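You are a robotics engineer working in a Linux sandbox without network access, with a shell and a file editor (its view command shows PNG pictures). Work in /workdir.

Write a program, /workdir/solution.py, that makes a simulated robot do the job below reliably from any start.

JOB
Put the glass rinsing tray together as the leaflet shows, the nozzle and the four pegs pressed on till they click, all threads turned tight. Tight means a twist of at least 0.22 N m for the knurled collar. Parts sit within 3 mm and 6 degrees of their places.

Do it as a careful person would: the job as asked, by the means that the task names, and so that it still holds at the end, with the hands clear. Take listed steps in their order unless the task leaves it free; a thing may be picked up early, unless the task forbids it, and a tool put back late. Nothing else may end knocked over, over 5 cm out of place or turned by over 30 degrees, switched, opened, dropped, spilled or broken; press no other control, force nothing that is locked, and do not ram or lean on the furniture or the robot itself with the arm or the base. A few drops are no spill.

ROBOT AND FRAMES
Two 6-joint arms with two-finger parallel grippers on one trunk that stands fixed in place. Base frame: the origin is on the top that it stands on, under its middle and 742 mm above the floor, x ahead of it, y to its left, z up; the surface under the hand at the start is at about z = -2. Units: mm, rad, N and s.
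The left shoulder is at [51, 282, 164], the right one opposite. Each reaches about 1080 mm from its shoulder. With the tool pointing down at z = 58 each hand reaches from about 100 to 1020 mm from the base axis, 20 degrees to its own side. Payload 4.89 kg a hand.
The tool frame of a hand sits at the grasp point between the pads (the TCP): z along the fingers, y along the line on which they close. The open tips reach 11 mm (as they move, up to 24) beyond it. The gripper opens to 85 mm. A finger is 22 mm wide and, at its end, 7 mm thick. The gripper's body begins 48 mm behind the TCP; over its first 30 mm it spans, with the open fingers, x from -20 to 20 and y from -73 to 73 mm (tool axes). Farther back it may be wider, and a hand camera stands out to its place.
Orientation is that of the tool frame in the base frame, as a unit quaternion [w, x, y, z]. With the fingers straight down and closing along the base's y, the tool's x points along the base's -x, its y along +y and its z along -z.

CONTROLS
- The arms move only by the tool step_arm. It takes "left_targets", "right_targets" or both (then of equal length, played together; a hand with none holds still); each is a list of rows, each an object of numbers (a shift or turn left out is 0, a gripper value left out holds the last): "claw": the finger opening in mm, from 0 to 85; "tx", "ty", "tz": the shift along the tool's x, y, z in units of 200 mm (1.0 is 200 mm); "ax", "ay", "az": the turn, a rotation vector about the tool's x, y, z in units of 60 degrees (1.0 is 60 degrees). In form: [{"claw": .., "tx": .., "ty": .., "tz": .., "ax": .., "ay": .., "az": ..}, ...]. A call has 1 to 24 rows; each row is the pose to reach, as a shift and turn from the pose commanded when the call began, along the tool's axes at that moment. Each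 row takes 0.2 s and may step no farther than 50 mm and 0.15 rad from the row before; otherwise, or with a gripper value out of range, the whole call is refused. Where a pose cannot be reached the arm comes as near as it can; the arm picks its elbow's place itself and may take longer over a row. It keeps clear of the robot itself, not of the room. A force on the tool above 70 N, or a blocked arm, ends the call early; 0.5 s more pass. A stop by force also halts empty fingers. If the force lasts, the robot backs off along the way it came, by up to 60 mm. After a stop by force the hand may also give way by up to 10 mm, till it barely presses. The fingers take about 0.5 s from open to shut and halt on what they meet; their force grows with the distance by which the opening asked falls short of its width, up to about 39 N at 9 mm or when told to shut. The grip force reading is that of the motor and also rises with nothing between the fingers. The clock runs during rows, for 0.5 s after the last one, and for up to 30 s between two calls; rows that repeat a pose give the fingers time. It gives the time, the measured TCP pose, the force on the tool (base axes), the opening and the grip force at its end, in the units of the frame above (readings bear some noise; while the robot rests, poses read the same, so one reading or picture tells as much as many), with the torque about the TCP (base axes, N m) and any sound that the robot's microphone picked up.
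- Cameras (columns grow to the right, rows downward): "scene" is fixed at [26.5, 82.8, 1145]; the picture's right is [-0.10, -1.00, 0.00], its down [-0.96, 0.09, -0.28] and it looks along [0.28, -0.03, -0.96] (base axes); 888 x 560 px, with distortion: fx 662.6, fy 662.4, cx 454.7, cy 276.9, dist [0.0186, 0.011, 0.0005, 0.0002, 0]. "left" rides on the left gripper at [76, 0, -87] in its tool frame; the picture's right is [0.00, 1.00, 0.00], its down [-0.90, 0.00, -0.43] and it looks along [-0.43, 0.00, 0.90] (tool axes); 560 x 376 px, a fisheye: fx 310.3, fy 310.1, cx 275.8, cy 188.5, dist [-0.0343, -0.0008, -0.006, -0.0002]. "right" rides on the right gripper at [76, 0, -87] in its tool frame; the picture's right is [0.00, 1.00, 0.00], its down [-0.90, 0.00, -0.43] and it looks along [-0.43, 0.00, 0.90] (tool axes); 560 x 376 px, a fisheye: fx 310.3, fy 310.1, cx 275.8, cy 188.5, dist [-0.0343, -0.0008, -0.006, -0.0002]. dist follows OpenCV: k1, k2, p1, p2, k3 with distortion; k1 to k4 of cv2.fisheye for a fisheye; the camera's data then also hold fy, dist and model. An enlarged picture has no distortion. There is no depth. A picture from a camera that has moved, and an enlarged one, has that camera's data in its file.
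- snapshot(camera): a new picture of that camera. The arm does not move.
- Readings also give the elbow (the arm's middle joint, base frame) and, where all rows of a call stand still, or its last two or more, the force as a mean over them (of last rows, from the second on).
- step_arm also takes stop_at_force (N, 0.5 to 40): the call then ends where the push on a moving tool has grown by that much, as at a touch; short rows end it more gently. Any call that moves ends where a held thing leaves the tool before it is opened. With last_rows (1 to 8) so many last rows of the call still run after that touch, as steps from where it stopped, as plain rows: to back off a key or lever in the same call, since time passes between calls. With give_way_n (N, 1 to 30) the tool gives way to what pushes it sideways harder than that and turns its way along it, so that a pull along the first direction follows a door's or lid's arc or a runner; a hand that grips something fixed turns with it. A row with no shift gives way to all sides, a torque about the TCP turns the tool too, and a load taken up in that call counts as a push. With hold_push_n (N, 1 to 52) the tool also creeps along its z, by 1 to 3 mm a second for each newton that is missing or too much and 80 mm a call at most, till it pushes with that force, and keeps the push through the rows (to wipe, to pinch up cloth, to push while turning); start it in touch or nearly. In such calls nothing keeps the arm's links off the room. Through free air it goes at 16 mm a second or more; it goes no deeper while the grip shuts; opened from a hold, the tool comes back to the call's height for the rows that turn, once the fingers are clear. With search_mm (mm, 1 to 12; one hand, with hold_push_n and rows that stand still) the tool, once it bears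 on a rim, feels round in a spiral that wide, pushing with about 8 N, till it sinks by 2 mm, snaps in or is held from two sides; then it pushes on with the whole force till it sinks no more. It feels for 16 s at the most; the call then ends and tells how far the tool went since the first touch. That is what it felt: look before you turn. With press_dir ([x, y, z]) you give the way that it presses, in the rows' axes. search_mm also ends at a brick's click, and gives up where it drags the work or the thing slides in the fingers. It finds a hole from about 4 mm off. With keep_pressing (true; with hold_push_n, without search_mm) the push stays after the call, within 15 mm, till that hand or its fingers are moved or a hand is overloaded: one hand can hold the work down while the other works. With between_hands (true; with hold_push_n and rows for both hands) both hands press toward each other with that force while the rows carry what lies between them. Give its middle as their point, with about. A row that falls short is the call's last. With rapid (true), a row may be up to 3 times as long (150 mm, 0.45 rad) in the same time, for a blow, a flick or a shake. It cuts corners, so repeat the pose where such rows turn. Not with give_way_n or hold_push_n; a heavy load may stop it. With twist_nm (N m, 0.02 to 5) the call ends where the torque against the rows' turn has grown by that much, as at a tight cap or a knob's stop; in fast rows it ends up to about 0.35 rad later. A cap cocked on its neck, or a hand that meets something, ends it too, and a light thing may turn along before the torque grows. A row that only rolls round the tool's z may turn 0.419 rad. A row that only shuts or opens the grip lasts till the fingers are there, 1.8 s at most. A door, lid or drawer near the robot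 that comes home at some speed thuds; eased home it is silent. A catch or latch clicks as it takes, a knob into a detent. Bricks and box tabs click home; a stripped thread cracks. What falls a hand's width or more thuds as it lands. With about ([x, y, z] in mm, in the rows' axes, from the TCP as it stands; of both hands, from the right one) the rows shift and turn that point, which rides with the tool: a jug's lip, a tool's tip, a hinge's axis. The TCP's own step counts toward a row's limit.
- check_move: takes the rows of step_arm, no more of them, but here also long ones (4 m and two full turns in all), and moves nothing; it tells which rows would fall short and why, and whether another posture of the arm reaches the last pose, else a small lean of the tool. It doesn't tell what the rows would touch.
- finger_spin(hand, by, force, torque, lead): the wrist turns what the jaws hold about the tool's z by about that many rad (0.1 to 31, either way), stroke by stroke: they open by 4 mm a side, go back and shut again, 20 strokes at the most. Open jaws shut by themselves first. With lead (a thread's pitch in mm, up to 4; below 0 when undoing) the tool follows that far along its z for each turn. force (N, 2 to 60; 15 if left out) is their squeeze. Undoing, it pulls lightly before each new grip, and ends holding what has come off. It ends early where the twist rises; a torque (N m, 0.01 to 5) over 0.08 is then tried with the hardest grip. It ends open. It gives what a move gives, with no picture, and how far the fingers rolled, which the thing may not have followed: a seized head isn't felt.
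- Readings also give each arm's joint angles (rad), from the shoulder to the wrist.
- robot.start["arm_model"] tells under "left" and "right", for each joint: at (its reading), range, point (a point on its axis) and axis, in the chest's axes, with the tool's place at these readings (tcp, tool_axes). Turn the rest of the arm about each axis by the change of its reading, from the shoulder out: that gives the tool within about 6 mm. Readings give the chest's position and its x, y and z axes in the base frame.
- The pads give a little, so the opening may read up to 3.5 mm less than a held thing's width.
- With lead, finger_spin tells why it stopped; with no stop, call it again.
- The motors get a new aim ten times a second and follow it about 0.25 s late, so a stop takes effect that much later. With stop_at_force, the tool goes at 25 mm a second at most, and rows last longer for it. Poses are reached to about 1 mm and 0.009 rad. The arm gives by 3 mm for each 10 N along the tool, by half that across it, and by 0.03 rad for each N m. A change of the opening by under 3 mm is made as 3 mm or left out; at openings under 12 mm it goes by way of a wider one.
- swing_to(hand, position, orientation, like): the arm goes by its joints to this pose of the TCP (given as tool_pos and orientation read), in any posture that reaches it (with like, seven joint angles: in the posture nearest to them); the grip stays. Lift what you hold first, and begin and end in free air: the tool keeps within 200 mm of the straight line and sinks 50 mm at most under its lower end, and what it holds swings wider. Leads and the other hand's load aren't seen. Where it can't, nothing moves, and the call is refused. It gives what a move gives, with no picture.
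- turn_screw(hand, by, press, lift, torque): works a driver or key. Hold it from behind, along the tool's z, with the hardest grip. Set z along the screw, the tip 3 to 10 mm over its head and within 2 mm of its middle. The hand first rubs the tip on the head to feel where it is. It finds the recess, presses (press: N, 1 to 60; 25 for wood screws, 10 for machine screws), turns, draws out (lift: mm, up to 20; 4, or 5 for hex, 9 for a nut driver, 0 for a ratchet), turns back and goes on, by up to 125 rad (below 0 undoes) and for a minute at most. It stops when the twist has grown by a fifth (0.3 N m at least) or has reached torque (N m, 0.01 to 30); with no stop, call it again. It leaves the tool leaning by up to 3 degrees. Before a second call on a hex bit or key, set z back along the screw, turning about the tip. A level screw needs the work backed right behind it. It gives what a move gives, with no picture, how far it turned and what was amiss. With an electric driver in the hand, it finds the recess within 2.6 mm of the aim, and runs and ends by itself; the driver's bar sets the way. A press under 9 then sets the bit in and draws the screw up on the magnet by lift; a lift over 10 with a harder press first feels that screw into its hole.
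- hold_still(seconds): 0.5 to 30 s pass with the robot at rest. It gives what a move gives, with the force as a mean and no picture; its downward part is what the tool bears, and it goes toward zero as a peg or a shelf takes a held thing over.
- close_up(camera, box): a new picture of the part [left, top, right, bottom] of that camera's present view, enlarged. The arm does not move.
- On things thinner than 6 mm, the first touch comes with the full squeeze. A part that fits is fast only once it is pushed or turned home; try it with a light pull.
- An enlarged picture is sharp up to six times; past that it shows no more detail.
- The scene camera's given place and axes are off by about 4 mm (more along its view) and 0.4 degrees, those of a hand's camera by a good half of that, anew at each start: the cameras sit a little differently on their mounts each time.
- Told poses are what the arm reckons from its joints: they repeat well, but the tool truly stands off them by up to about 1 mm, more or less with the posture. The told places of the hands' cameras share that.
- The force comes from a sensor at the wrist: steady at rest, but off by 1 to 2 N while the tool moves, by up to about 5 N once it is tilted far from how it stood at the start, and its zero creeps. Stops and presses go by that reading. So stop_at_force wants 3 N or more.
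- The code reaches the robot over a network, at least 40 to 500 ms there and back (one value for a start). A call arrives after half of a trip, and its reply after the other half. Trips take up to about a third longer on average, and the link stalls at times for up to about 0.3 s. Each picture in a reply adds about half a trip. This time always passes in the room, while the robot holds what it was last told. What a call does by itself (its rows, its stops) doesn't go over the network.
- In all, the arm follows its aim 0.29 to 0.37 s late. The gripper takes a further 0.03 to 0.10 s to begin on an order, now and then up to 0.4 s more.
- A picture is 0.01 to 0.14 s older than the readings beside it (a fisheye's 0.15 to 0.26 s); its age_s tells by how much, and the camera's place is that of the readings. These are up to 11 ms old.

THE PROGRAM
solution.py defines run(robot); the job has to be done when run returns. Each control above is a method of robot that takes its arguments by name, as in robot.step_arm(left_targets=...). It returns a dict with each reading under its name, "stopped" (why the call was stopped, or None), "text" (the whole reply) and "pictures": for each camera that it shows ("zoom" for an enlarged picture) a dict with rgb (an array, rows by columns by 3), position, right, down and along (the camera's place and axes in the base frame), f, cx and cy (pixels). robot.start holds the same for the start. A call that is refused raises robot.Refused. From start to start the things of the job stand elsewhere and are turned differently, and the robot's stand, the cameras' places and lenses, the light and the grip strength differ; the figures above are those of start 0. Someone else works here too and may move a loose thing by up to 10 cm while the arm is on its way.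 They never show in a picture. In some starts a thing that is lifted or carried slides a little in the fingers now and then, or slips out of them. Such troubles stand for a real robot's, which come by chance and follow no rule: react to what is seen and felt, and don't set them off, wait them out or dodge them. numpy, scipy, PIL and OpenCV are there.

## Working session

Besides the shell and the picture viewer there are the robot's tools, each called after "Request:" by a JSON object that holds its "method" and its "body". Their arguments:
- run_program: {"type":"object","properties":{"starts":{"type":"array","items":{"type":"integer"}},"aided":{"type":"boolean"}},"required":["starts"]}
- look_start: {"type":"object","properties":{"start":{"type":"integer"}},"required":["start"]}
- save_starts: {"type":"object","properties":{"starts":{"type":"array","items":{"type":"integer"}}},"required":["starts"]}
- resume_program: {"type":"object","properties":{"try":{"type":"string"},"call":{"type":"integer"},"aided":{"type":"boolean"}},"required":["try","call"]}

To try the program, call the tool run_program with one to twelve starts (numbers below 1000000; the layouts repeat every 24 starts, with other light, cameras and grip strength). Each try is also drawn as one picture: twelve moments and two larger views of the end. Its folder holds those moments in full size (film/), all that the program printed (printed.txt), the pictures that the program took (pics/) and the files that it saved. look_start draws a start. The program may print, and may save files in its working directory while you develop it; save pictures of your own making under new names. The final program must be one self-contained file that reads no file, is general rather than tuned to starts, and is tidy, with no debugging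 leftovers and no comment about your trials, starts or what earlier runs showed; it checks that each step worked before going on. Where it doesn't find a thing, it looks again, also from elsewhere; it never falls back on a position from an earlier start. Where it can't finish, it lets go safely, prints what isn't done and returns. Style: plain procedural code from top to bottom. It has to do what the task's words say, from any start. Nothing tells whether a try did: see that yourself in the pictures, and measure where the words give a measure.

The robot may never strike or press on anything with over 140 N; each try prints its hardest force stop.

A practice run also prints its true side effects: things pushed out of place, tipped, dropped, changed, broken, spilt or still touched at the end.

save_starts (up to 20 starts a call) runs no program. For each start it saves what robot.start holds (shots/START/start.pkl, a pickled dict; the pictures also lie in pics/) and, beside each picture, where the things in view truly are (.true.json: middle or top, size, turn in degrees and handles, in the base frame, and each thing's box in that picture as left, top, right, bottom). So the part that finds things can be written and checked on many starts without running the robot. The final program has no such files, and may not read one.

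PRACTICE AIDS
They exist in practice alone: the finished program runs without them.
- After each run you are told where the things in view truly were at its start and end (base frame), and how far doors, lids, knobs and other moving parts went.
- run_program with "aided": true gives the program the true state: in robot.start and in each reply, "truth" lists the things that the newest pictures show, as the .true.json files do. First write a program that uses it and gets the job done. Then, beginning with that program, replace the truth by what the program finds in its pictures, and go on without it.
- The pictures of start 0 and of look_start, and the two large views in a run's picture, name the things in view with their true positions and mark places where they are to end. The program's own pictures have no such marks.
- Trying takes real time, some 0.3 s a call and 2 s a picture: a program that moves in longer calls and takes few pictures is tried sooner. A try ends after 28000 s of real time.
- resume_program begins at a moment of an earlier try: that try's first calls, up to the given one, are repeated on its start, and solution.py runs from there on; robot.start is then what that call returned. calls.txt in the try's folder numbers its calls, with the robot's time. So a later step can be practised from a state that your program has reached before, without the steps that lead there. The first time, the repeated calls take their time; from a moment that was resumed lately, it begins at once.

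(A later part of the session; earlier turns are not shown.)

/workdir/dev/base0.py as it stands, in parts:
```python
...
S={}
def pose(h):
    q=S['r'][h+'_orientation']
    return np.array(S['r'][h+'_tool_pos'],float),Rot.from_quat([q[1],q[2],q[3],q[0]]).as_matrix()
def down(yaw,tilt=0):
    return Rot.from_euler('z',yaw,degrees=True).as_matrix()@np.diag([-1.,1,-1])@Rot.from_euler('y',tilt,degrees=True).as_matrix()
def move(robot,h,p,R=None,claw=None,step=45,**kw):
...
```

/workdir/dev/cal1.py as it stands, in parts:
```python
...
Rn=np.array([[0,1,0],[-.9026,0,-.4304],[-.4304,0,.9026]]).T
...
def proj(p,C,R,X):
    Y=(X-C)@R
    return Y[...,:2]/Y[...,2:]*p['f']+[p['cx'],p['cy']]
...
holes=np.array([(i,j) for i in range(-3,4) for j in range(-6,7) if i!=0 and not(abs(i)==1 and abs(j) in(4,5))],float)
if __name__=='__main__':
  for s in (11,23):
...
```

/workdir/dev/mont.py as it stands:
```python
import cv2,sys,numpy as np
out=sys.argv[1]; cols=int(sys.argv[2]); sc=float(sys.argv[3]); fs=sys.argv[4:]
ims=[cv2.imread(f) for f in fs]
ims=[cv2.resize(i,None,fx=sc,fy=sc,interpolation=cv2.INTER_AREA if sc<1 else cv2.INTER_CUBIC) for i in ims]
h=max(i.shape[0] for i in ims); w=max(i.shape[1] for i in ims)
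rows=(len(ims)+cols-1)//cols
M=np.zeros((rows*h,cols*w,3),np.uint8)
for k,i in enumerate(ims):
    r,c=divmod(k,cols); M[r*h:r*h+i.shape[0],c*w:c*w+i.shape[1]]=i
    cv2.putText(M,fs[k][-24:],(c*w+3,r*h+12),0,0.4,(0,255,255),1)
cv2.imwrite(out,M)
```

```bash
cd /workdir; cat dev/base0.py > solution.py; cat >> solution.py <<'E'
def run(robot):
    S['r']=robot.start
    out=[]
    def shot(h,name,z):
        r=robot.close_up(camera=h,box=[276-188/z,188-188/z,276+188/z,188+188/z])
        out.append(dict(h=h,name=name,pic=r['pictures']['zoom'],r={k:v for k,v in S['r'].items() if k not in('truth','text')}))
    def look(h,name,t,yaw,dist,tilt=0,z=3,up=0):
        R=down(yaw,tilt)
        cam=np.array(t)-R@np.array([-0.43,0,0.903])*dist
        p=cam-R@np.array([76,0,-87])
        if up:
            move(robot,h,[*pose(h)[0][:2],up]);move(robot,h,[*p[:2],up],R)
        move(robot,h,p,R)
        S['r']=robot.hold_still(seconds=0.5)
        shot(h,name,z)
    move(robot,'left',[400,pose('left')[0][1],340],down(0))
    move(robot,'left',[400,450,340],down(0))
    for n,t,z in [('boss',[377,-79,15],4),('drain',[265,-77,5],3.5),('post',[265,-125,28],3),('seal',[126,-225,4],4),('star',[293,-296,6],1.9),('collar',[389,-375,12],3.5),('stem',[283,-428,42],2.2)]:
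        y=180 if n in('stem',) else (-90 if n=='seal' else 90)
        look('right',n,t,y,210,25,z,up=200)
        look('right',n,t,y,230,-25,z)
    look('right','peg',[447,-256,9],108,200,25,2.5,up=200)
    look('right','pegend',[447,-256,9],108,230,-30,2.5)
    look('right','pan',[285,-77,20],90,400,25,1.2,up=300)
    look('right','pan',[285,-77,20],90,400,-20,1.2)
    look('right','pole',[0,0,200],130,450,-50,1,up=330)
    look('right','pole',[0,0,150],130,420,-10,1)
    move(robot,'right',[400,-500,340],down(0))
    for n,t,z in [('strainer',[408,151,10],4),('nozzle',[448,322,10],4),('grid',[281,117,22],1.3)]:
        look('left',n,t,-67.5,210,25,z,up=200)
        look('left',n,t,-67.5,230,-25,z)
    look('left','grid',[281,117,22],-157.5,230,-30,1.5,up=200)
    look('left','pole',[0,0,200],-120,450,-50,1,up=330)
    move(robot,'left',[330,400,330],down(0))
    look('left','x',[330,-100,330],-90,420,-64.5,1)
    for yaw,w in ((0,85),(90,85),(90,26),(90,0),(-90,42)):
        move(robot,'right',[330,-100,200],down(yaw),claw=w)
        S['r']=robot.hold_still(seconds=1)
        shot('left','hand',1)
    pickle.dump(out,open('geo.pkl','wb'))
    print('x'*3000)
E
```

```text
(no output)
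```

Request:
{"method": "run_program", "body": {"starts": [11], "aided": true}}

```text
start 11: the program ran to its end; ended at 207 s after 136 calls; force stops 0; side effects: none; picture: runs/006_start11/film.png
truly, at the start (base frame, mm): rinser pan middle [285.0, -77.0, 27.0], turned -1.0 degrees; drain strainer middle [408.0, 151.0, 10.0], turned 36.0 degrees; valve stem middle [283.0, -428.0, 42.0], turned -89.0 degrees; red seal middle [126.0, -225.0, 4.0], turned -169.0 degrees; black rinser star middle [293.0, -296.0, 6.0], turned 179.0 degrees; drip grid middle [281.0, 117.0, 22.0], turned -68.0 degrees; drip grid middle [267.0, 354.0, 22.0], turned 162.0 degrees; knurled collar middle [389.0, -375.0, 12.0], turned 122.0 degrees; spray nozzle middle [448.0, 322.0, 10.0], turned 131.0 degrees; blue glass peg middle [391.0, -467.0, 9.0], turned 92.0 degrees; blue glass peg middle [447.0, -256.0, 9.0], turned -162.0 degrees; blue glass peg middle [559.0, -311.0, 9.0], turned 138.0 degrees; blue glass peg middle [485.0, -511.0, 9.0], turned -23.0 degrees; leaflet middle [633.0, -28.0, 132.0], turned -92.0 degrees; stem holder middle [283.0, -428.0, 10.0], turned -89.0 degrees
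truly, at the end (base frame, mm): rinser pan middle [285.0, -77.0, 27.0], turned -1.0 degrees; drain strainer middle [408.0, 151.0, 10.0], turned 36.0 degrees; valve stem middle [283.0, -428.0, 42.0], turned -89.0 degrees; red seal middle [126.0, -225.0, 4.0], turned -169.0 degrees; black rinser star middle [293.0, -296.0, 6.0], turned 179.0 degrees; drip grid middle [281.0, 117.0, 22.0], turned -68.0 degrees; drip grid middle [267.0, 354.0, 22.0], turned 162.0 degrees; knurled collar middle [389.0, -375.0, 12.0], turned 122.0 degrees; spray nozzle middle [448.0, 322.0, 10.0], turned 131.0 degrees; blue glass peg middle [391.0, -467.0, 9.0], turned 92.0 degrees; blue glass peg middle [447.0, -256.0, 9.0], turned -162.0 degrees; blue glass peg middle [559.0, -311.0, 9.0], turned 138.0 degrees; blue glass peg middle [485.0, -511.0, 9.0], turned -23.0 degrees; leaflet middle [633.0, -28.0, 132.0], turned -92.0 degrees; stem holder middle [283.0, -428.0, 10.0], turned -89.0 degrees
xxxxxxxxxxxxxxxxxxxxxxxxxxxxxxxxxxxxxxxxxxxxxxxxxxxxxxxxxxxxxxxxxxxxxxxxxxxxxxxxxxxxxxxxxxxxxxxxxxxxxxxxxxxxxxxxxxxxxxxxxxxxxxxxxxxxxxxxxxxxxxxxxxxxxxxxxxxxxxxxxxxxxxxxxxxxxxxxxxxxxxxxxxxxxxxxxxxxxxxxxxxxxxxxxxxxxxxxxxxxxxxxxxxxxxxxxxxxxxxxxxxxxxxxxxxxxxxxxxxxxxxxxxxxxxxxxxxxxxxxxxxxxxxxxxxxxxxxxxxxxxxxxxxxxxxxxxxxxxxxxxxxxxxxxxxxxxxxxxxxxxxxxxxxxxxxxxxxxxxxxxxxxxxxxxxxxxxxxxxxxxxxxxxxxxxxxxxxxxxxxxxxxxxxxxxxxxxxxxxxxxxxxxxxxxxxxxxxxxxxxxxxxxxxxxxxxxxxxxxxxxxxxxxxxxxxxxxxxxxxxxxxxxxxxxxxxxxxxxxxxxxxxxxxxxxxxxxxxxxxxxxxxxxxxxxxxxxxxxxxxxxxxxxxxxxxxxxxxxxxxxxxxxxxxxxxxxxxxxxxxxxxxxxxxxxxxxxxxxxxxxxxxxxxxxxxxxxxxxxxxxxxxxxxxxxxxxxxxxxxxxxxxxxxxxxxxxxxxxxxxxxxxxxxxxxxxxxxxxxxxxxxxxxxxxxxxxxxxxxxxxxxxxxxxxxxxxxxxxxxxxxxxxxxxxxxxxxxxxxxxxxxxxxxxxxxxxxxxxxxxxxxxxxxxxxxxxxxxxxxxxxxxxxxxxxxxxxxxxxxxxxxxxxxxxxxxxxxxxxxxxxxxxxxxxxxxxxxxxxxxxxxxxxxxxxxxxxxxxxxxxxxxxxxxxxxxxxxxxxxxxxxxxxxxxxxxxxxxxxxxxxxxxxxxxxxxxxxxxxxxxxxxxxxxxxxxxxxxxxxxxxxxxxxxxxxxxxxxxxxxxxxxxxxxxxxxxxxxxxxxxxxxxxxxxxxxxxxxxxxxxxxxxxxxxxxxxxxxxxxxxxxxxxxxxxxxxxxxxxxxxxxxxxxxxxxxxxxxxxxxxxxxxxxxxxxxxxxxxxxxxxxxxxxxxxxxxxxxxxxxxxxxxxxxxxxxxxxxxxxxxxxxxxxxxxxxxxxxxxxxxxxxxxxxxxxxxxxxxxxxxxxxxxxxxxxxxxxxxxxxxxxxxxxxxxxxxxxxxxxxxxxxxxxxxxxxxxxxxxxxxxxxxxxxxxxxxxxxxxxxxxxxxxxxxxxxxxxxxxxxxxxxxxxxxxxxxxxxxxxxxxxxxxxxxxxxxxxxxxxxxxxxxxxxxxxxxxxxxxxxxxxxxxxxxxxxxxxxxxxxxxxxxxxxxxxxxxxxxxxxxxxxxxxxxxxxxxxxxxxxxxxxxxxxxxxxxxxxxxxxxxxx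xxxxxxxxxxxxxxxxxxxxxxxxxxxxxxxxxxxxxxxxxxxxxxxxxxxxxxxxxxxxxxxxxxxxxxxxxxxxxxxxxxxxxxxxxxxxxxxxxxxxxxxxxxxxxxxxxxxxxxxxxxxxxxxxxxxxxxxxxxxxxxxxxxxxxxxxxxxxxxxxxxxxxxxxxxxxxxxxxxxxxxxxxxxxxxxxxxxxxxxxxxxxxxxxxxxxxxxxxxxxxxxxxxxxxxxxxxxxxxxxxxxxxxxxxxxxxxxxxxxxxxxxxxxxxxxxxxxxxxxxxxxxxxxxxxxxxxxxxxxxxxxxxxxxxxxxxxxxxxxxxxxxxxxxxxxxxxxxxxxxxxxxxxxxxxxxxxxxxxxxxxxxxxxxxxxxxxxxxxxxxxxxxxxxxxxxxxxxxxxxxxxxxxxxxxxxxxxxxxxxxxxxxxxxxxxxxxxxxxxxxxxxxxxxxxxxxxxxxxxxxxxxxxxxxxxxxxxxxxxxxxxxxxxxxxxxxxxxxxxxxxxxxxxxxxxxxxxxxxxxxxxxxxxxxxxxxxxxxxxxxxxxxxxxxxxxxxxxxxxxxxxxxxxxxxxxxxxxxxxxxxxxxxxxxxxxxxxxxxxxxxxxxxxxxxxxxxxxxxxxxxxxxxxxxxxxxxxxxxxxxxxxxxxxxxxxxxxxxxxxxxxxxxxxxxxxxxxxxxxxxxxxxxxxxxxxxxxxxxxxxxxxxxxxxxxxxxxxxxxxxxxxxxxxxxxxxxxxxxxxxxxxxxxxxxxxxxxxxxxxxxxxxxxxxxxxxxxxxxxxxxxxxxxxxxxxxxxxxxxxxxxxxxxxxxxxxxxxxxxxxxxxxxxxxxxxxxxxxxxxxxxxxxxxxxxxxxxxxxxxxxxxxxxxxxxxxxxxxxxxxxxxxxxxxxxxxxxxxxxxxxxxxxxxxxxxxxxxxxxxxxxxxxxxxxxxxxxxxxxxxxxxxxxxxxxxxxxxxxxxxxxxxxxxxxxxxxxxxxxxxxxxxxxxxxxxxxxxxxxxxxxxxxxxxxxxxxxxxxxxxxxxxxxxxxxxxxxxxxxxxxxxxxxxxxxxxxxxxxxxxxxxxxxxxxxxxxxxxxxxxxxxxxxxxxxxxx
```

```bash
cd /workdir; R=runs/006_start11; python3 - <<'E'
import pickle,cv2,numpy as np
D=pickle.load(open('runs/006_start11/geo.pkl','rb'))
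for i,d in enumerate(D):
    im=(255*(d['pic']['rgb'][:,:,::-1]/255.)**0.7).astype(np.uint8)
    cv2.imwrite(f'v/g{i:02d}_{d["name"]}.png',im)
print([(i,d['name']) for i,d in enumerate(D)])
E
python3 dev/mont.py v/a.png 4 0.8 v/g0[1379]* v/g1[01356789]* v/g2[6789]* v/g3*
```

```text
[(0, 'boss'), (1, 'boss'), (2, 'drain'), (3, 'drain'), (4, 'post'), (5, 'post'), (6, 'seal'), (7, 'seal'), (8, 'star'), (9, 'star'), (10, 'collar'), (11, 'collar'), (12, 'stem'), (13, 'stem'), (14, 'peg'), (15, 'pegend'), (16, 'pan'), (17, 'pan'), (18, 'pole'), (19, 'pole'), (20, 'strainer'), (21, 'strainer'), (22, 'nozzle'), (23, 'nozzle'), (24, 'grid'), (25, 'grid'), (26, 'grid'), (27, 'pole'), (28, 'x'), (29, 'hand'), (30, 'hand'), (31, 'hand'), (32, 'hand'), (33, 'hand')]
```

View /workdir/v/a.png

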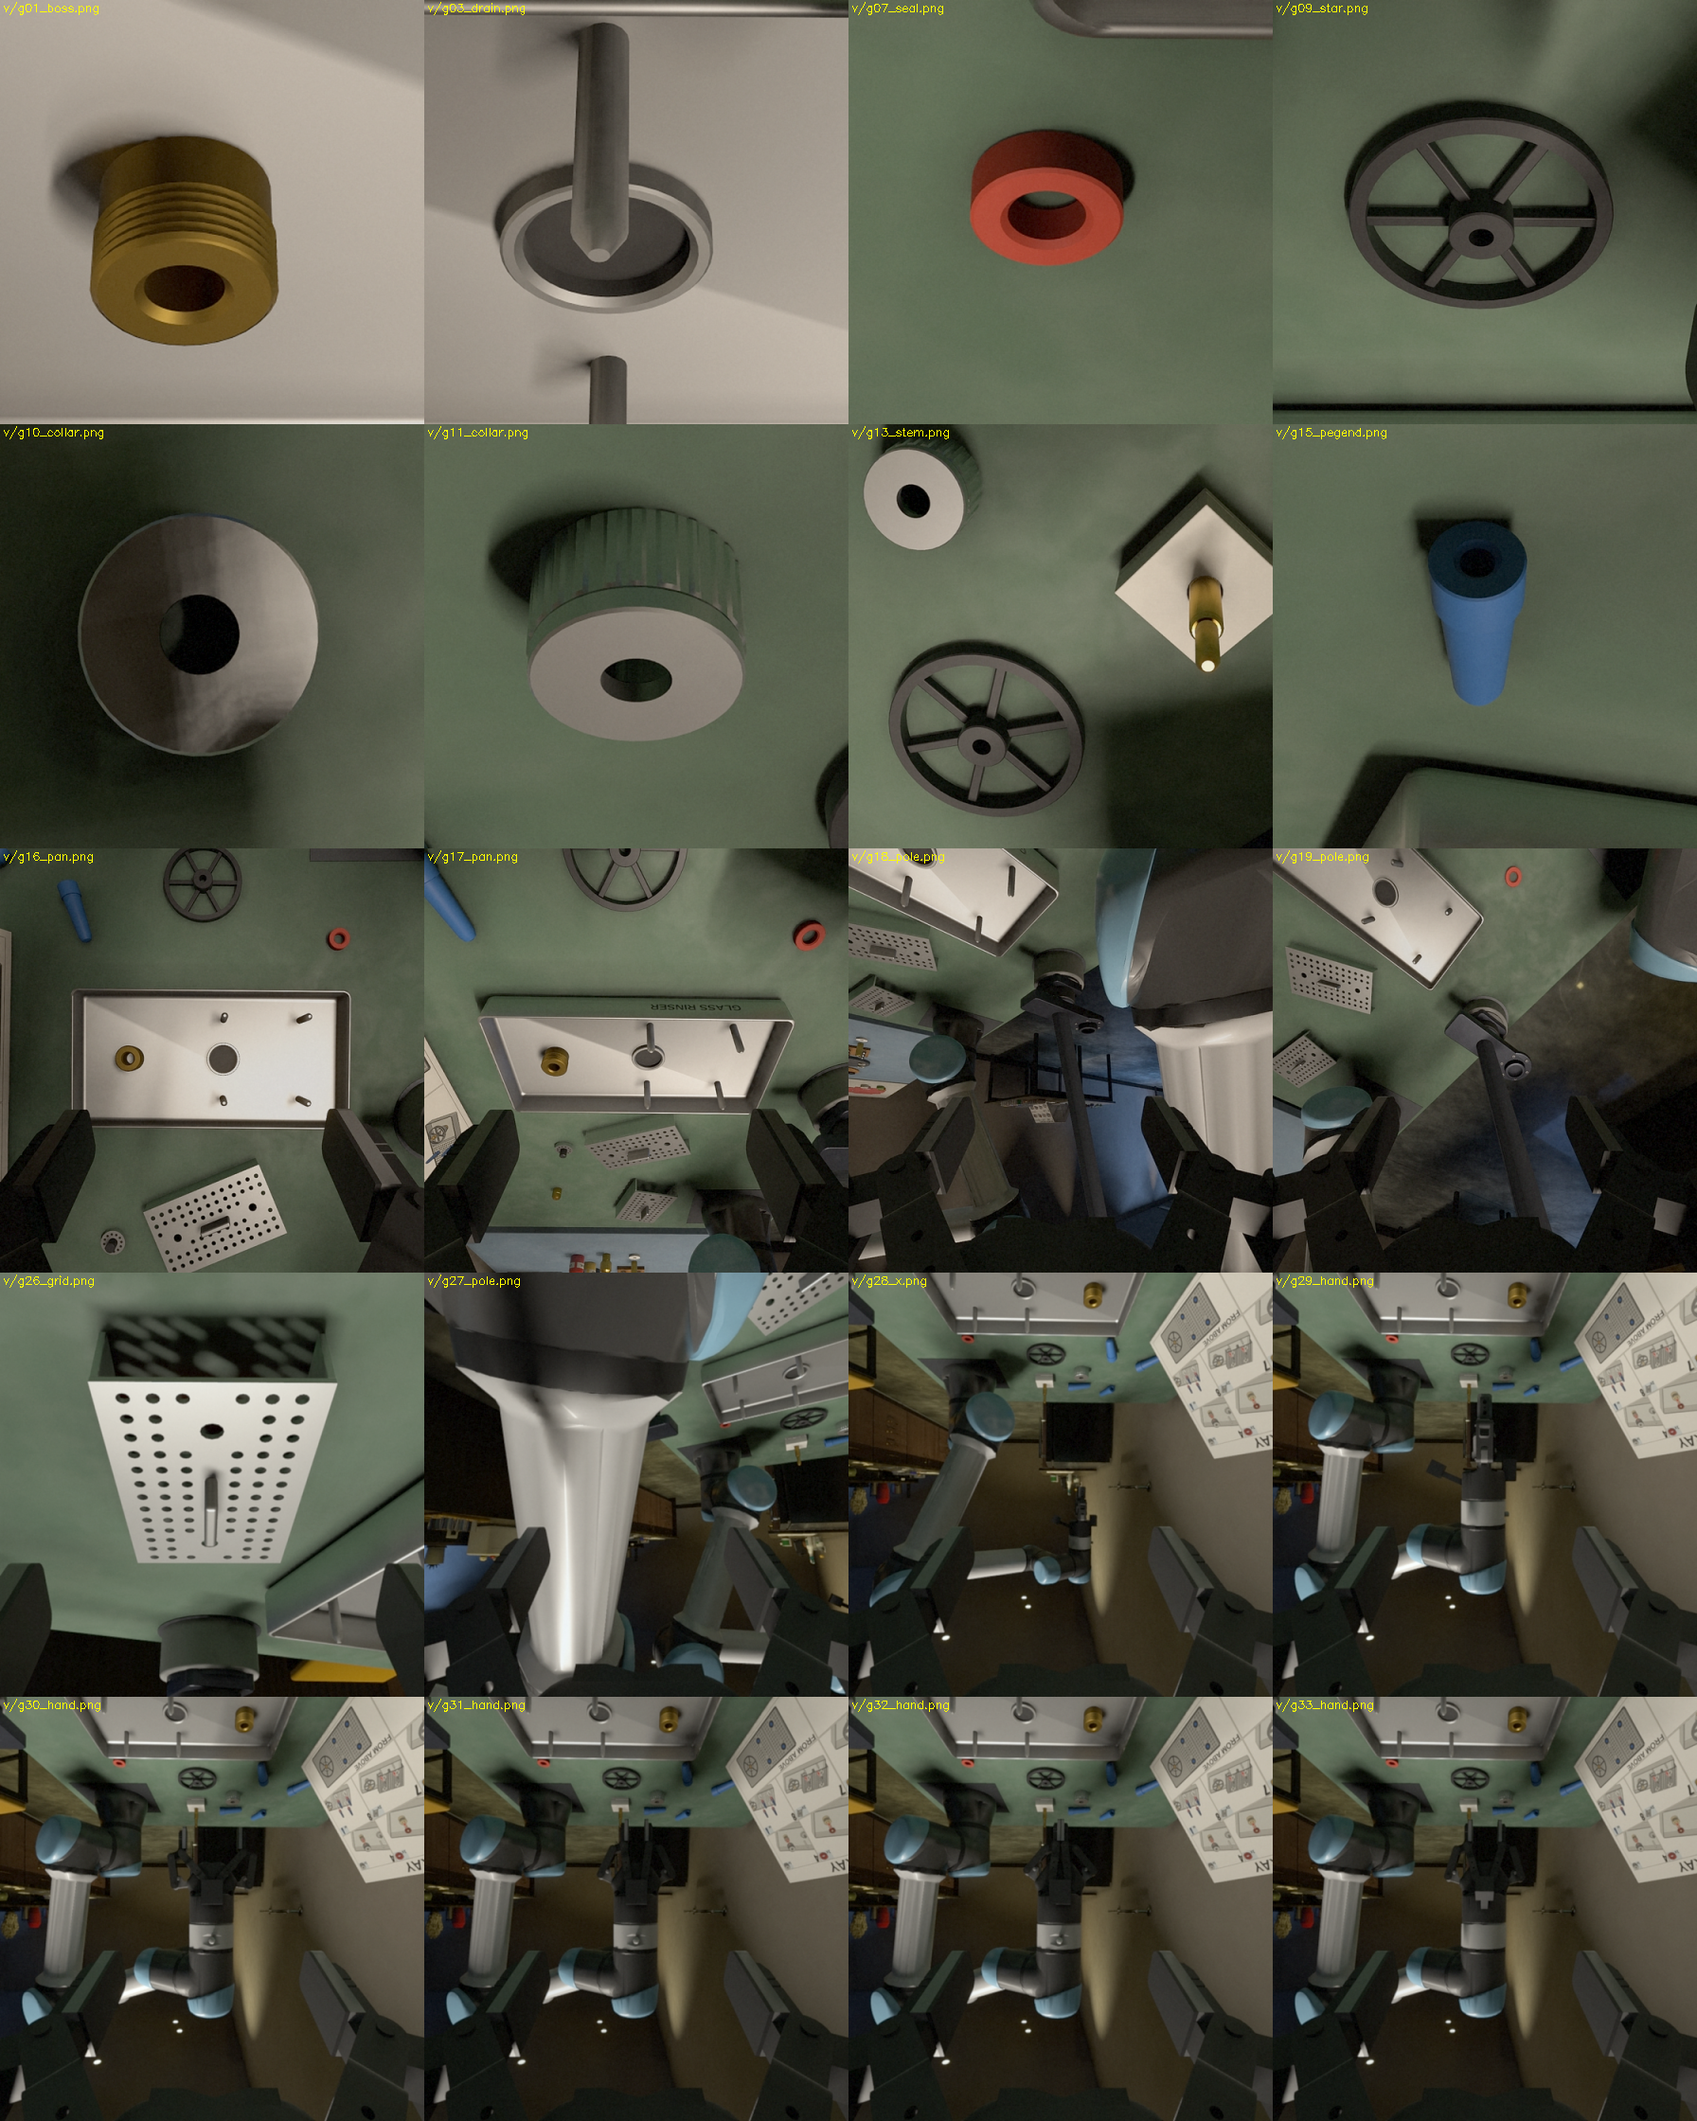

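```bash
cd /workdir; cat > dev/geo.py <<'E'
import sys;sys.path.insert(0,'dev')
from cal1 import *
from scipy.ndimage import map_coordinates,maximum_filter
from scipy.optimize import minimize
CAL={'left':([0.57,-0.8,2.43],[-0.071,0.164,-0.303]),'right':([-0.57,3.06,-0.29],[-0.1,-0.019,0.229])}
D=pickle.load(open('runs/006_start11/geo.pkl','rb'))
def cc(d):
    C,R=cam(d['pic']);a,b=CAL[d['h']]
    return C+R@Rn.T@a,R@Rot.from_rotvec(np.radians(b)).as_matrix()
def P(d,X): return proj(d['pic'],*cc(d),X)
def grad(d):
    if 'g' not in d:
        L=cv2.GaussianBlur(np.log(d['pic']['rgb'].astype(np.float32)+10),(0,0),0.8)
        d['g']=cv2.Sobel(L,cv2.CV_32F,1,0)/8,cv2.Sobel(L,cv2.CV_32F,0,1)/8
    return d['g']
def resp(d,X,T):
    gx,gy=grad(d);uv=P(d,X);t=P(d,X+T*0.01)-uv;t/=np.linalg.norm(t,axis=-1,keepdims=True)
    u=uv.astype(np.float32).reshape(-1,uv.shape[-2],2);t=t.reshape(u.shape)
    g=cv2.remap(gx,u[...,0],u[...,1],1)*t[...,1:]-cv2.remap(gy,u[...,0],u[...,1],1)*t[...,:1]
    g=np.linalg.norm(g,axis=-1).reshape(uv.shape[:-1])
    return g/(g+0.1)
A=np.linspace(0,2*np.pi,90,endpoint=False);U=np.stack([np.cos(A),np.sin(A),0*A],1);TT=np.stack([-np.sin(A),np.cos(A),0*A],1)
def ring(d,c,r,z):
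    return resp(d,np.array([c[0],c[1],z])+np.asarray(r)[:,None,None]*U,TT).mean(-1)
def back(d,uv,z):
    C,R=cc(d);p=d['pic'];v=R@np.array([(uv[0]-p['cx'])/p['f'],(uv[1]-p['cy'])/p['f'],1]);return C+v*(z-C[2])/v[2]
if __name__=='__main__':
  for n,i,c,zt,rm in [('boss',0,[377,-79],25,17),('drain',2,[265,-77],8,22),('post',4,[265,-125],54,6),('seal',6,[126,-225],8,15),('star',8,[293,-296],10,50),('collar',10,[389,-375],24,23),('stem',12,[283,-428],60,8),('strainer',20,[408,151],10,17),('nozzle',22,[448,322],18,11)]:
    rs=np.arange(1,rm,0.1)
    f=lambda c:-(ring(D[i],c,rs,zt)**4).sum()
    c=min(([c[0]+a,c[1]+b] for a in np.arange(-3,3.1,.5) for b in np.arange(-3,3.1,.5)),key=f)
    c=minimize(f,c,method='Nelder-Mead',options=dict(initial_simplex=np.array(c)+np.array([[0,0],[.3,0],[0,.3]]))).x
    zs=np.arange(-4,85 if n=='stem' else zt+8,0.1)
    M0=np.array([ring(D[i],c,rs,z) for z in zs])
    best=None
    for sh in np.arange(-.6,.61,.15):
        M=np.array([ring(D[i+1],c+sh*cc(D[i+1])[1][:2,0],rs,z) for z in zs])
        if best is None or M.max()>best[0]:best=(M.max(),sh,M)
    M=best[2]
    z0=26.78-28 if D[i]['h']=='right' else 27.58-28
    pk=np.argwhere((M==maximum_filter(M,7))&(M>0.25));pk=sorted(pk,key=lambda k:-M[tuple(k)])[:9]
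    print(n,c.round(2),round(best[1],2),' '.join(f'(r{rs[b]:.1f} z{zs[a]-z0:.1f} {M[a,b]:.2f}/{M0[a,b]:.2f})' for a,b in pk))
    m=ring(D[i],c,rs,zt);print('     top view at z',round(zt-z0,1),[(round(rs[k],1).item(),round(m[k].item(),2)) for k in np.flatnonzero((m==maximum_filter(m,5))&(m>0.2))])
E
python3 dev/geo.py
cat > dev/geo2.py <<'E'
import sys;sys.path.insert(0,'dev')
from geo import *
def plane(d,o,ex,ey,xr,yr,res,step,g=0.6):
    xs,ys=np.meshgrid(np.arange(*xr,res),np.arange(*yr,res))
    uv=P(d,np.array(o)+xs[...,None]*np.array(ex)+ys[...,None]*np.array(ey)).astype(np.float32)
    im=cv2.remap(d['pic']['rgb'][:,:,::-1].copy(),uv[...,0],uv[...,1],cv2.INTER_CUBIC)
    im=(255*(im/255.)**g).astype(np.uint8);ov=im.copy()
    for x in range(int(np.ceil(xr[0]/step))*step,xr[1],step):
        k=int(round((x-xr[0])/res));ov[:,k]=(0,255,255);cv2.putText(im,str(x),(k+1,10),0,0.35,(255,255,255),1)
    for y in range(int(np.ceil(yr[0]/step))*step,yr[1],step):
        k=int(round((y-yr[0])/res));ov[k]=(0,255,255);cv2.putText(im,str(y),(1,k-1),0,0.35,(255,255,255),1)
    return cv2.addWeighted(im,0.75,ov,0.25,0)
def ax(y):
    y=np.radians(y);return [np.cos(y),np.sin(y),0],[-np.sin(y),np.cos(y),0]
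if __name__=='__main__':
    cv2.imwrite('v/p0.png',plane(D[14],[446,-256,9],*ax(108),(-42,42),(-16,16),0.1,5))
    cv2.imwrite('v/p1.png',plane(D[24],[280.87,116.78,45.5],*ax(22.48),(-42,42),(-16,16),0.1,5))
    cv2.imwrite('v/p2.png',plane(D[29],[330,-100,200],[0,0,-1],[-1,0,0],(-320,40),(-80,130),0.43,20,0.4))
    cv2.imwrite('v/p3.png',plane(D[33],[330,-100,200],[0,0,-1],[-1,0,0],(-320,40),(-80,130),0.43,20,0.4))
    cv2.imwrite('v/p4.png',plane(D[16],[284,-77,33],*ax(-1),(-180,180),(-100,100),0.43,20))
    cv2.imwrite('v/p5.png',plane(D[18],[0,0,0],[0,0,1],[1,0,0],(-20,700),(-280,130),0.86,50,0.4))
    a=[cv2.imread(f'v/p{i}.png')[:,:836] for i in range(6)]
    cv2.imwrite('v/a.png',np.vstack([np.hstack([x[:min(len(x),len(y))],y[:min(len(x),len(y))]]) for x,y in zip(a[::2],a[1::2])]))
E
python3 dev/geo2.py
```

```text
boss [379.89 -78.08] -0.15 (r6.5 z32.9 0.84/0.57) (r15.2 z33.4 0.78/0.73) (r14.5 z34.1 0.59/0.30) (r14.5 z12.9 0.56/0.08) (r1.6 z20.0 0.55/0.34) (r2.1 z11.8 0.55/0.31) (r1.0 z20.4 0.54/0.42) (r1.5 z17.8 0.54/0.35) (r1.0 z10.8 0.53/0.43)
     top view at z 26.2 [(1.0, 0.4), (2.4, 0.24), (5.7, 0.49), (6.7, 0.65), (7.4, 0.24), (8.3, 0.89), (14.5, 0.87), (15.6, 0.84)]
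drain [269.06 -76.7 ] 0.45 (r15.6 z17.0 0.76/0.65) (r20.1 z13.4 0.47/0.64) (r17.5 z15.5 0.46/0.76) (r19.2 z17.0 0.44/0.53) (r15.0 z13.3 0.44/0.38) (r14.4 z13.9 0.44/0.24) (r21.0 z13.1 0.41/0.31) (r18.3 z10.7 0.40/0.06) (r3.2 z15.2 0.38/0.11)
     top view at z 9.2 [(15.4, 0.39), (16.2, 0.78), (17.9, 0.88), (20.2, 0.88), (20.7, 0.85)]
post [ 267.98 -124.67] -0.3 (r1.5 z56.0 0.78/0.87) (r1.5 z12.0 0.67/0.31) (r1.7 z60.8 0.56/0.59) (r1.0 z10.8 0.56/0.38) (r2.6 z58.4 0.54/0.18) (r4.1 z14.5 0.51/0.52) (r1.0 z62.2 0.51/0.16) (r2.5 z61.2 0.51/0.18) (r2.1 z14.6 0.50/0.25)
     top view at z 55.2 [(1.5, 0.87), (3.9, 0.74)]
seal [ 123. -228.] -0.45 (r1.6 z1.3 0.59/0.00) (r1.0 z3.1 0.55/0.00) (r2.3 z1.9 0.54/0.00) (r4.4 z6.4 0.51/0.00) (r1.1 z9.5 0.49/0.00) (r1.0 z2.0 0.48/0.00) (r1.5 z11.3 0.47/0.00) (r1.8 z9.0 0.47/0.00) (r4.8 z5.3 0.46/0.00)
     top view at z 9.2 []
star [ 292.16 -295.52] -0.6 (r4.4 z15.2 0.90/0.75) (r47.0 z10.3 0.76/0.63) (r47.7 z9.7 0.75/0.73) (r41.6 z10.2 0.75/0.79) (r11.9 z14.6 0.73/0.75) (r11.3 z15.1 0.68/0.84) (r1.0 z2.4 0.65/0.48) (r1.0 z10.8 0.61/0.46) (r2.2 z17.9 0.59/0.21)
     top view at z 11.2 [(1.0, 0.46), (1.9, 0.25), (3.0, 0.26), (4.7, 0.82), (11.5, 0.84), (12.1, 0.75), (13.3, 0.31), (14.4, 0.3), (14.8, 0.31), (37.6, 0.41), (38.0, 0.41), (39.7, 0.65), (41.3, 0.79), (46.6, 0.71), (47.2, 0.75)]
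collar [ 387.9  -374.35] -0.3 (r6.7 z25.9 0.91/0.83) (r19.8 z25.9 0.63/0.72) (r1.1 z30.2 0.61/0.20) (r20.4 z25.3 0.59/0.66) (r4.1 z23.6 0.57/0.23) (r2.1 z22.0 0.56/0.20) (r1.1 z21.2 0.56/0.22) (r3.3 z23.0 0.52/0.27) (r5.4 z27.1 0.49/0.21)
     top view at z 25.2 [(1.0, 0.22), (1.8, 0.21), (3.0, 0.27), (3.4, 0.29), (4.1, 0.23), (4.4, 0.23), (5.7, 0.22), (6.7, 0.82), (19.8, 0.76), (20.3, 0.69), (21.1, 0.21), (21.7, 0.22), (22.3, 0.22), (22.9, 0.21)]
stem [ 285.96 -429.46] 0.15 (r2.0 z86.1 0.89/0.71) (r4.9 z63.0 0.69/0.64) (r6.9 z32.9 0.68/0.65) (r4.9 z65.2 0.65/0.63) (r1.0 z54.1 0.64/0.61) (r6.0 z60.3 0.64/0.60) (r3.9 z62.9 0.64/0.62) (r3.8 z62.4 0.64/0.53) (r3.8 z60.6 0.63/0.59)
     top view at z 61.2 [(3.1, 0.56), (3.7, 0.62), (5.0, 0.53), (6.0, 0.65)]
strainer [408.45 151.31] 0.15 (r6.1 z8.1 0.60/0.66) (r15.0 z7.8 0.54/0.83) (r14.9 z1.0 0.49/0.02) (r1.5 z16.0 0.49/0.04) (r15.9 z2.3 0.46/0.22) (r14.7 z-0.1 0.46/0.02) (r16.8 z2.0 0.46/0.22) (r1.0 z3.4 0.44/0.05) (r2.3 z1.2 0.44/0.05)
     top view at z 10.4 [(5.3, 0.79), (6.2, 0.82), (9.3, 0.41), (12.2, 0.35), (14.9, 0.86), (15.7, 0.23), (16.4, 0.22)]
nozzle [448.61 322.36] 0.15 (r6.5 z20.9 0.65/0.86) (r8.7 z-0.4 0.49/0.20) (r1.0 z21.1 0.48/0.38) (r9.0 z11.3 0.47/0.46) (r9.0 z0.4 0.47/0.24) (r7.1 z-2.1 0.47/0.50) (r1.9 z24.5 0.47/0.04) (r3.0 z21.3 0.46/0.45) (r1.3 z24.9 0.46/0.06)
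     top view at z 18.4 [(1.0, 0.4), (3.1, 0.45), (4.2, 0.42), (6.7, 0.87), (7.8, 0.21), (8.9, 0.66)]
```

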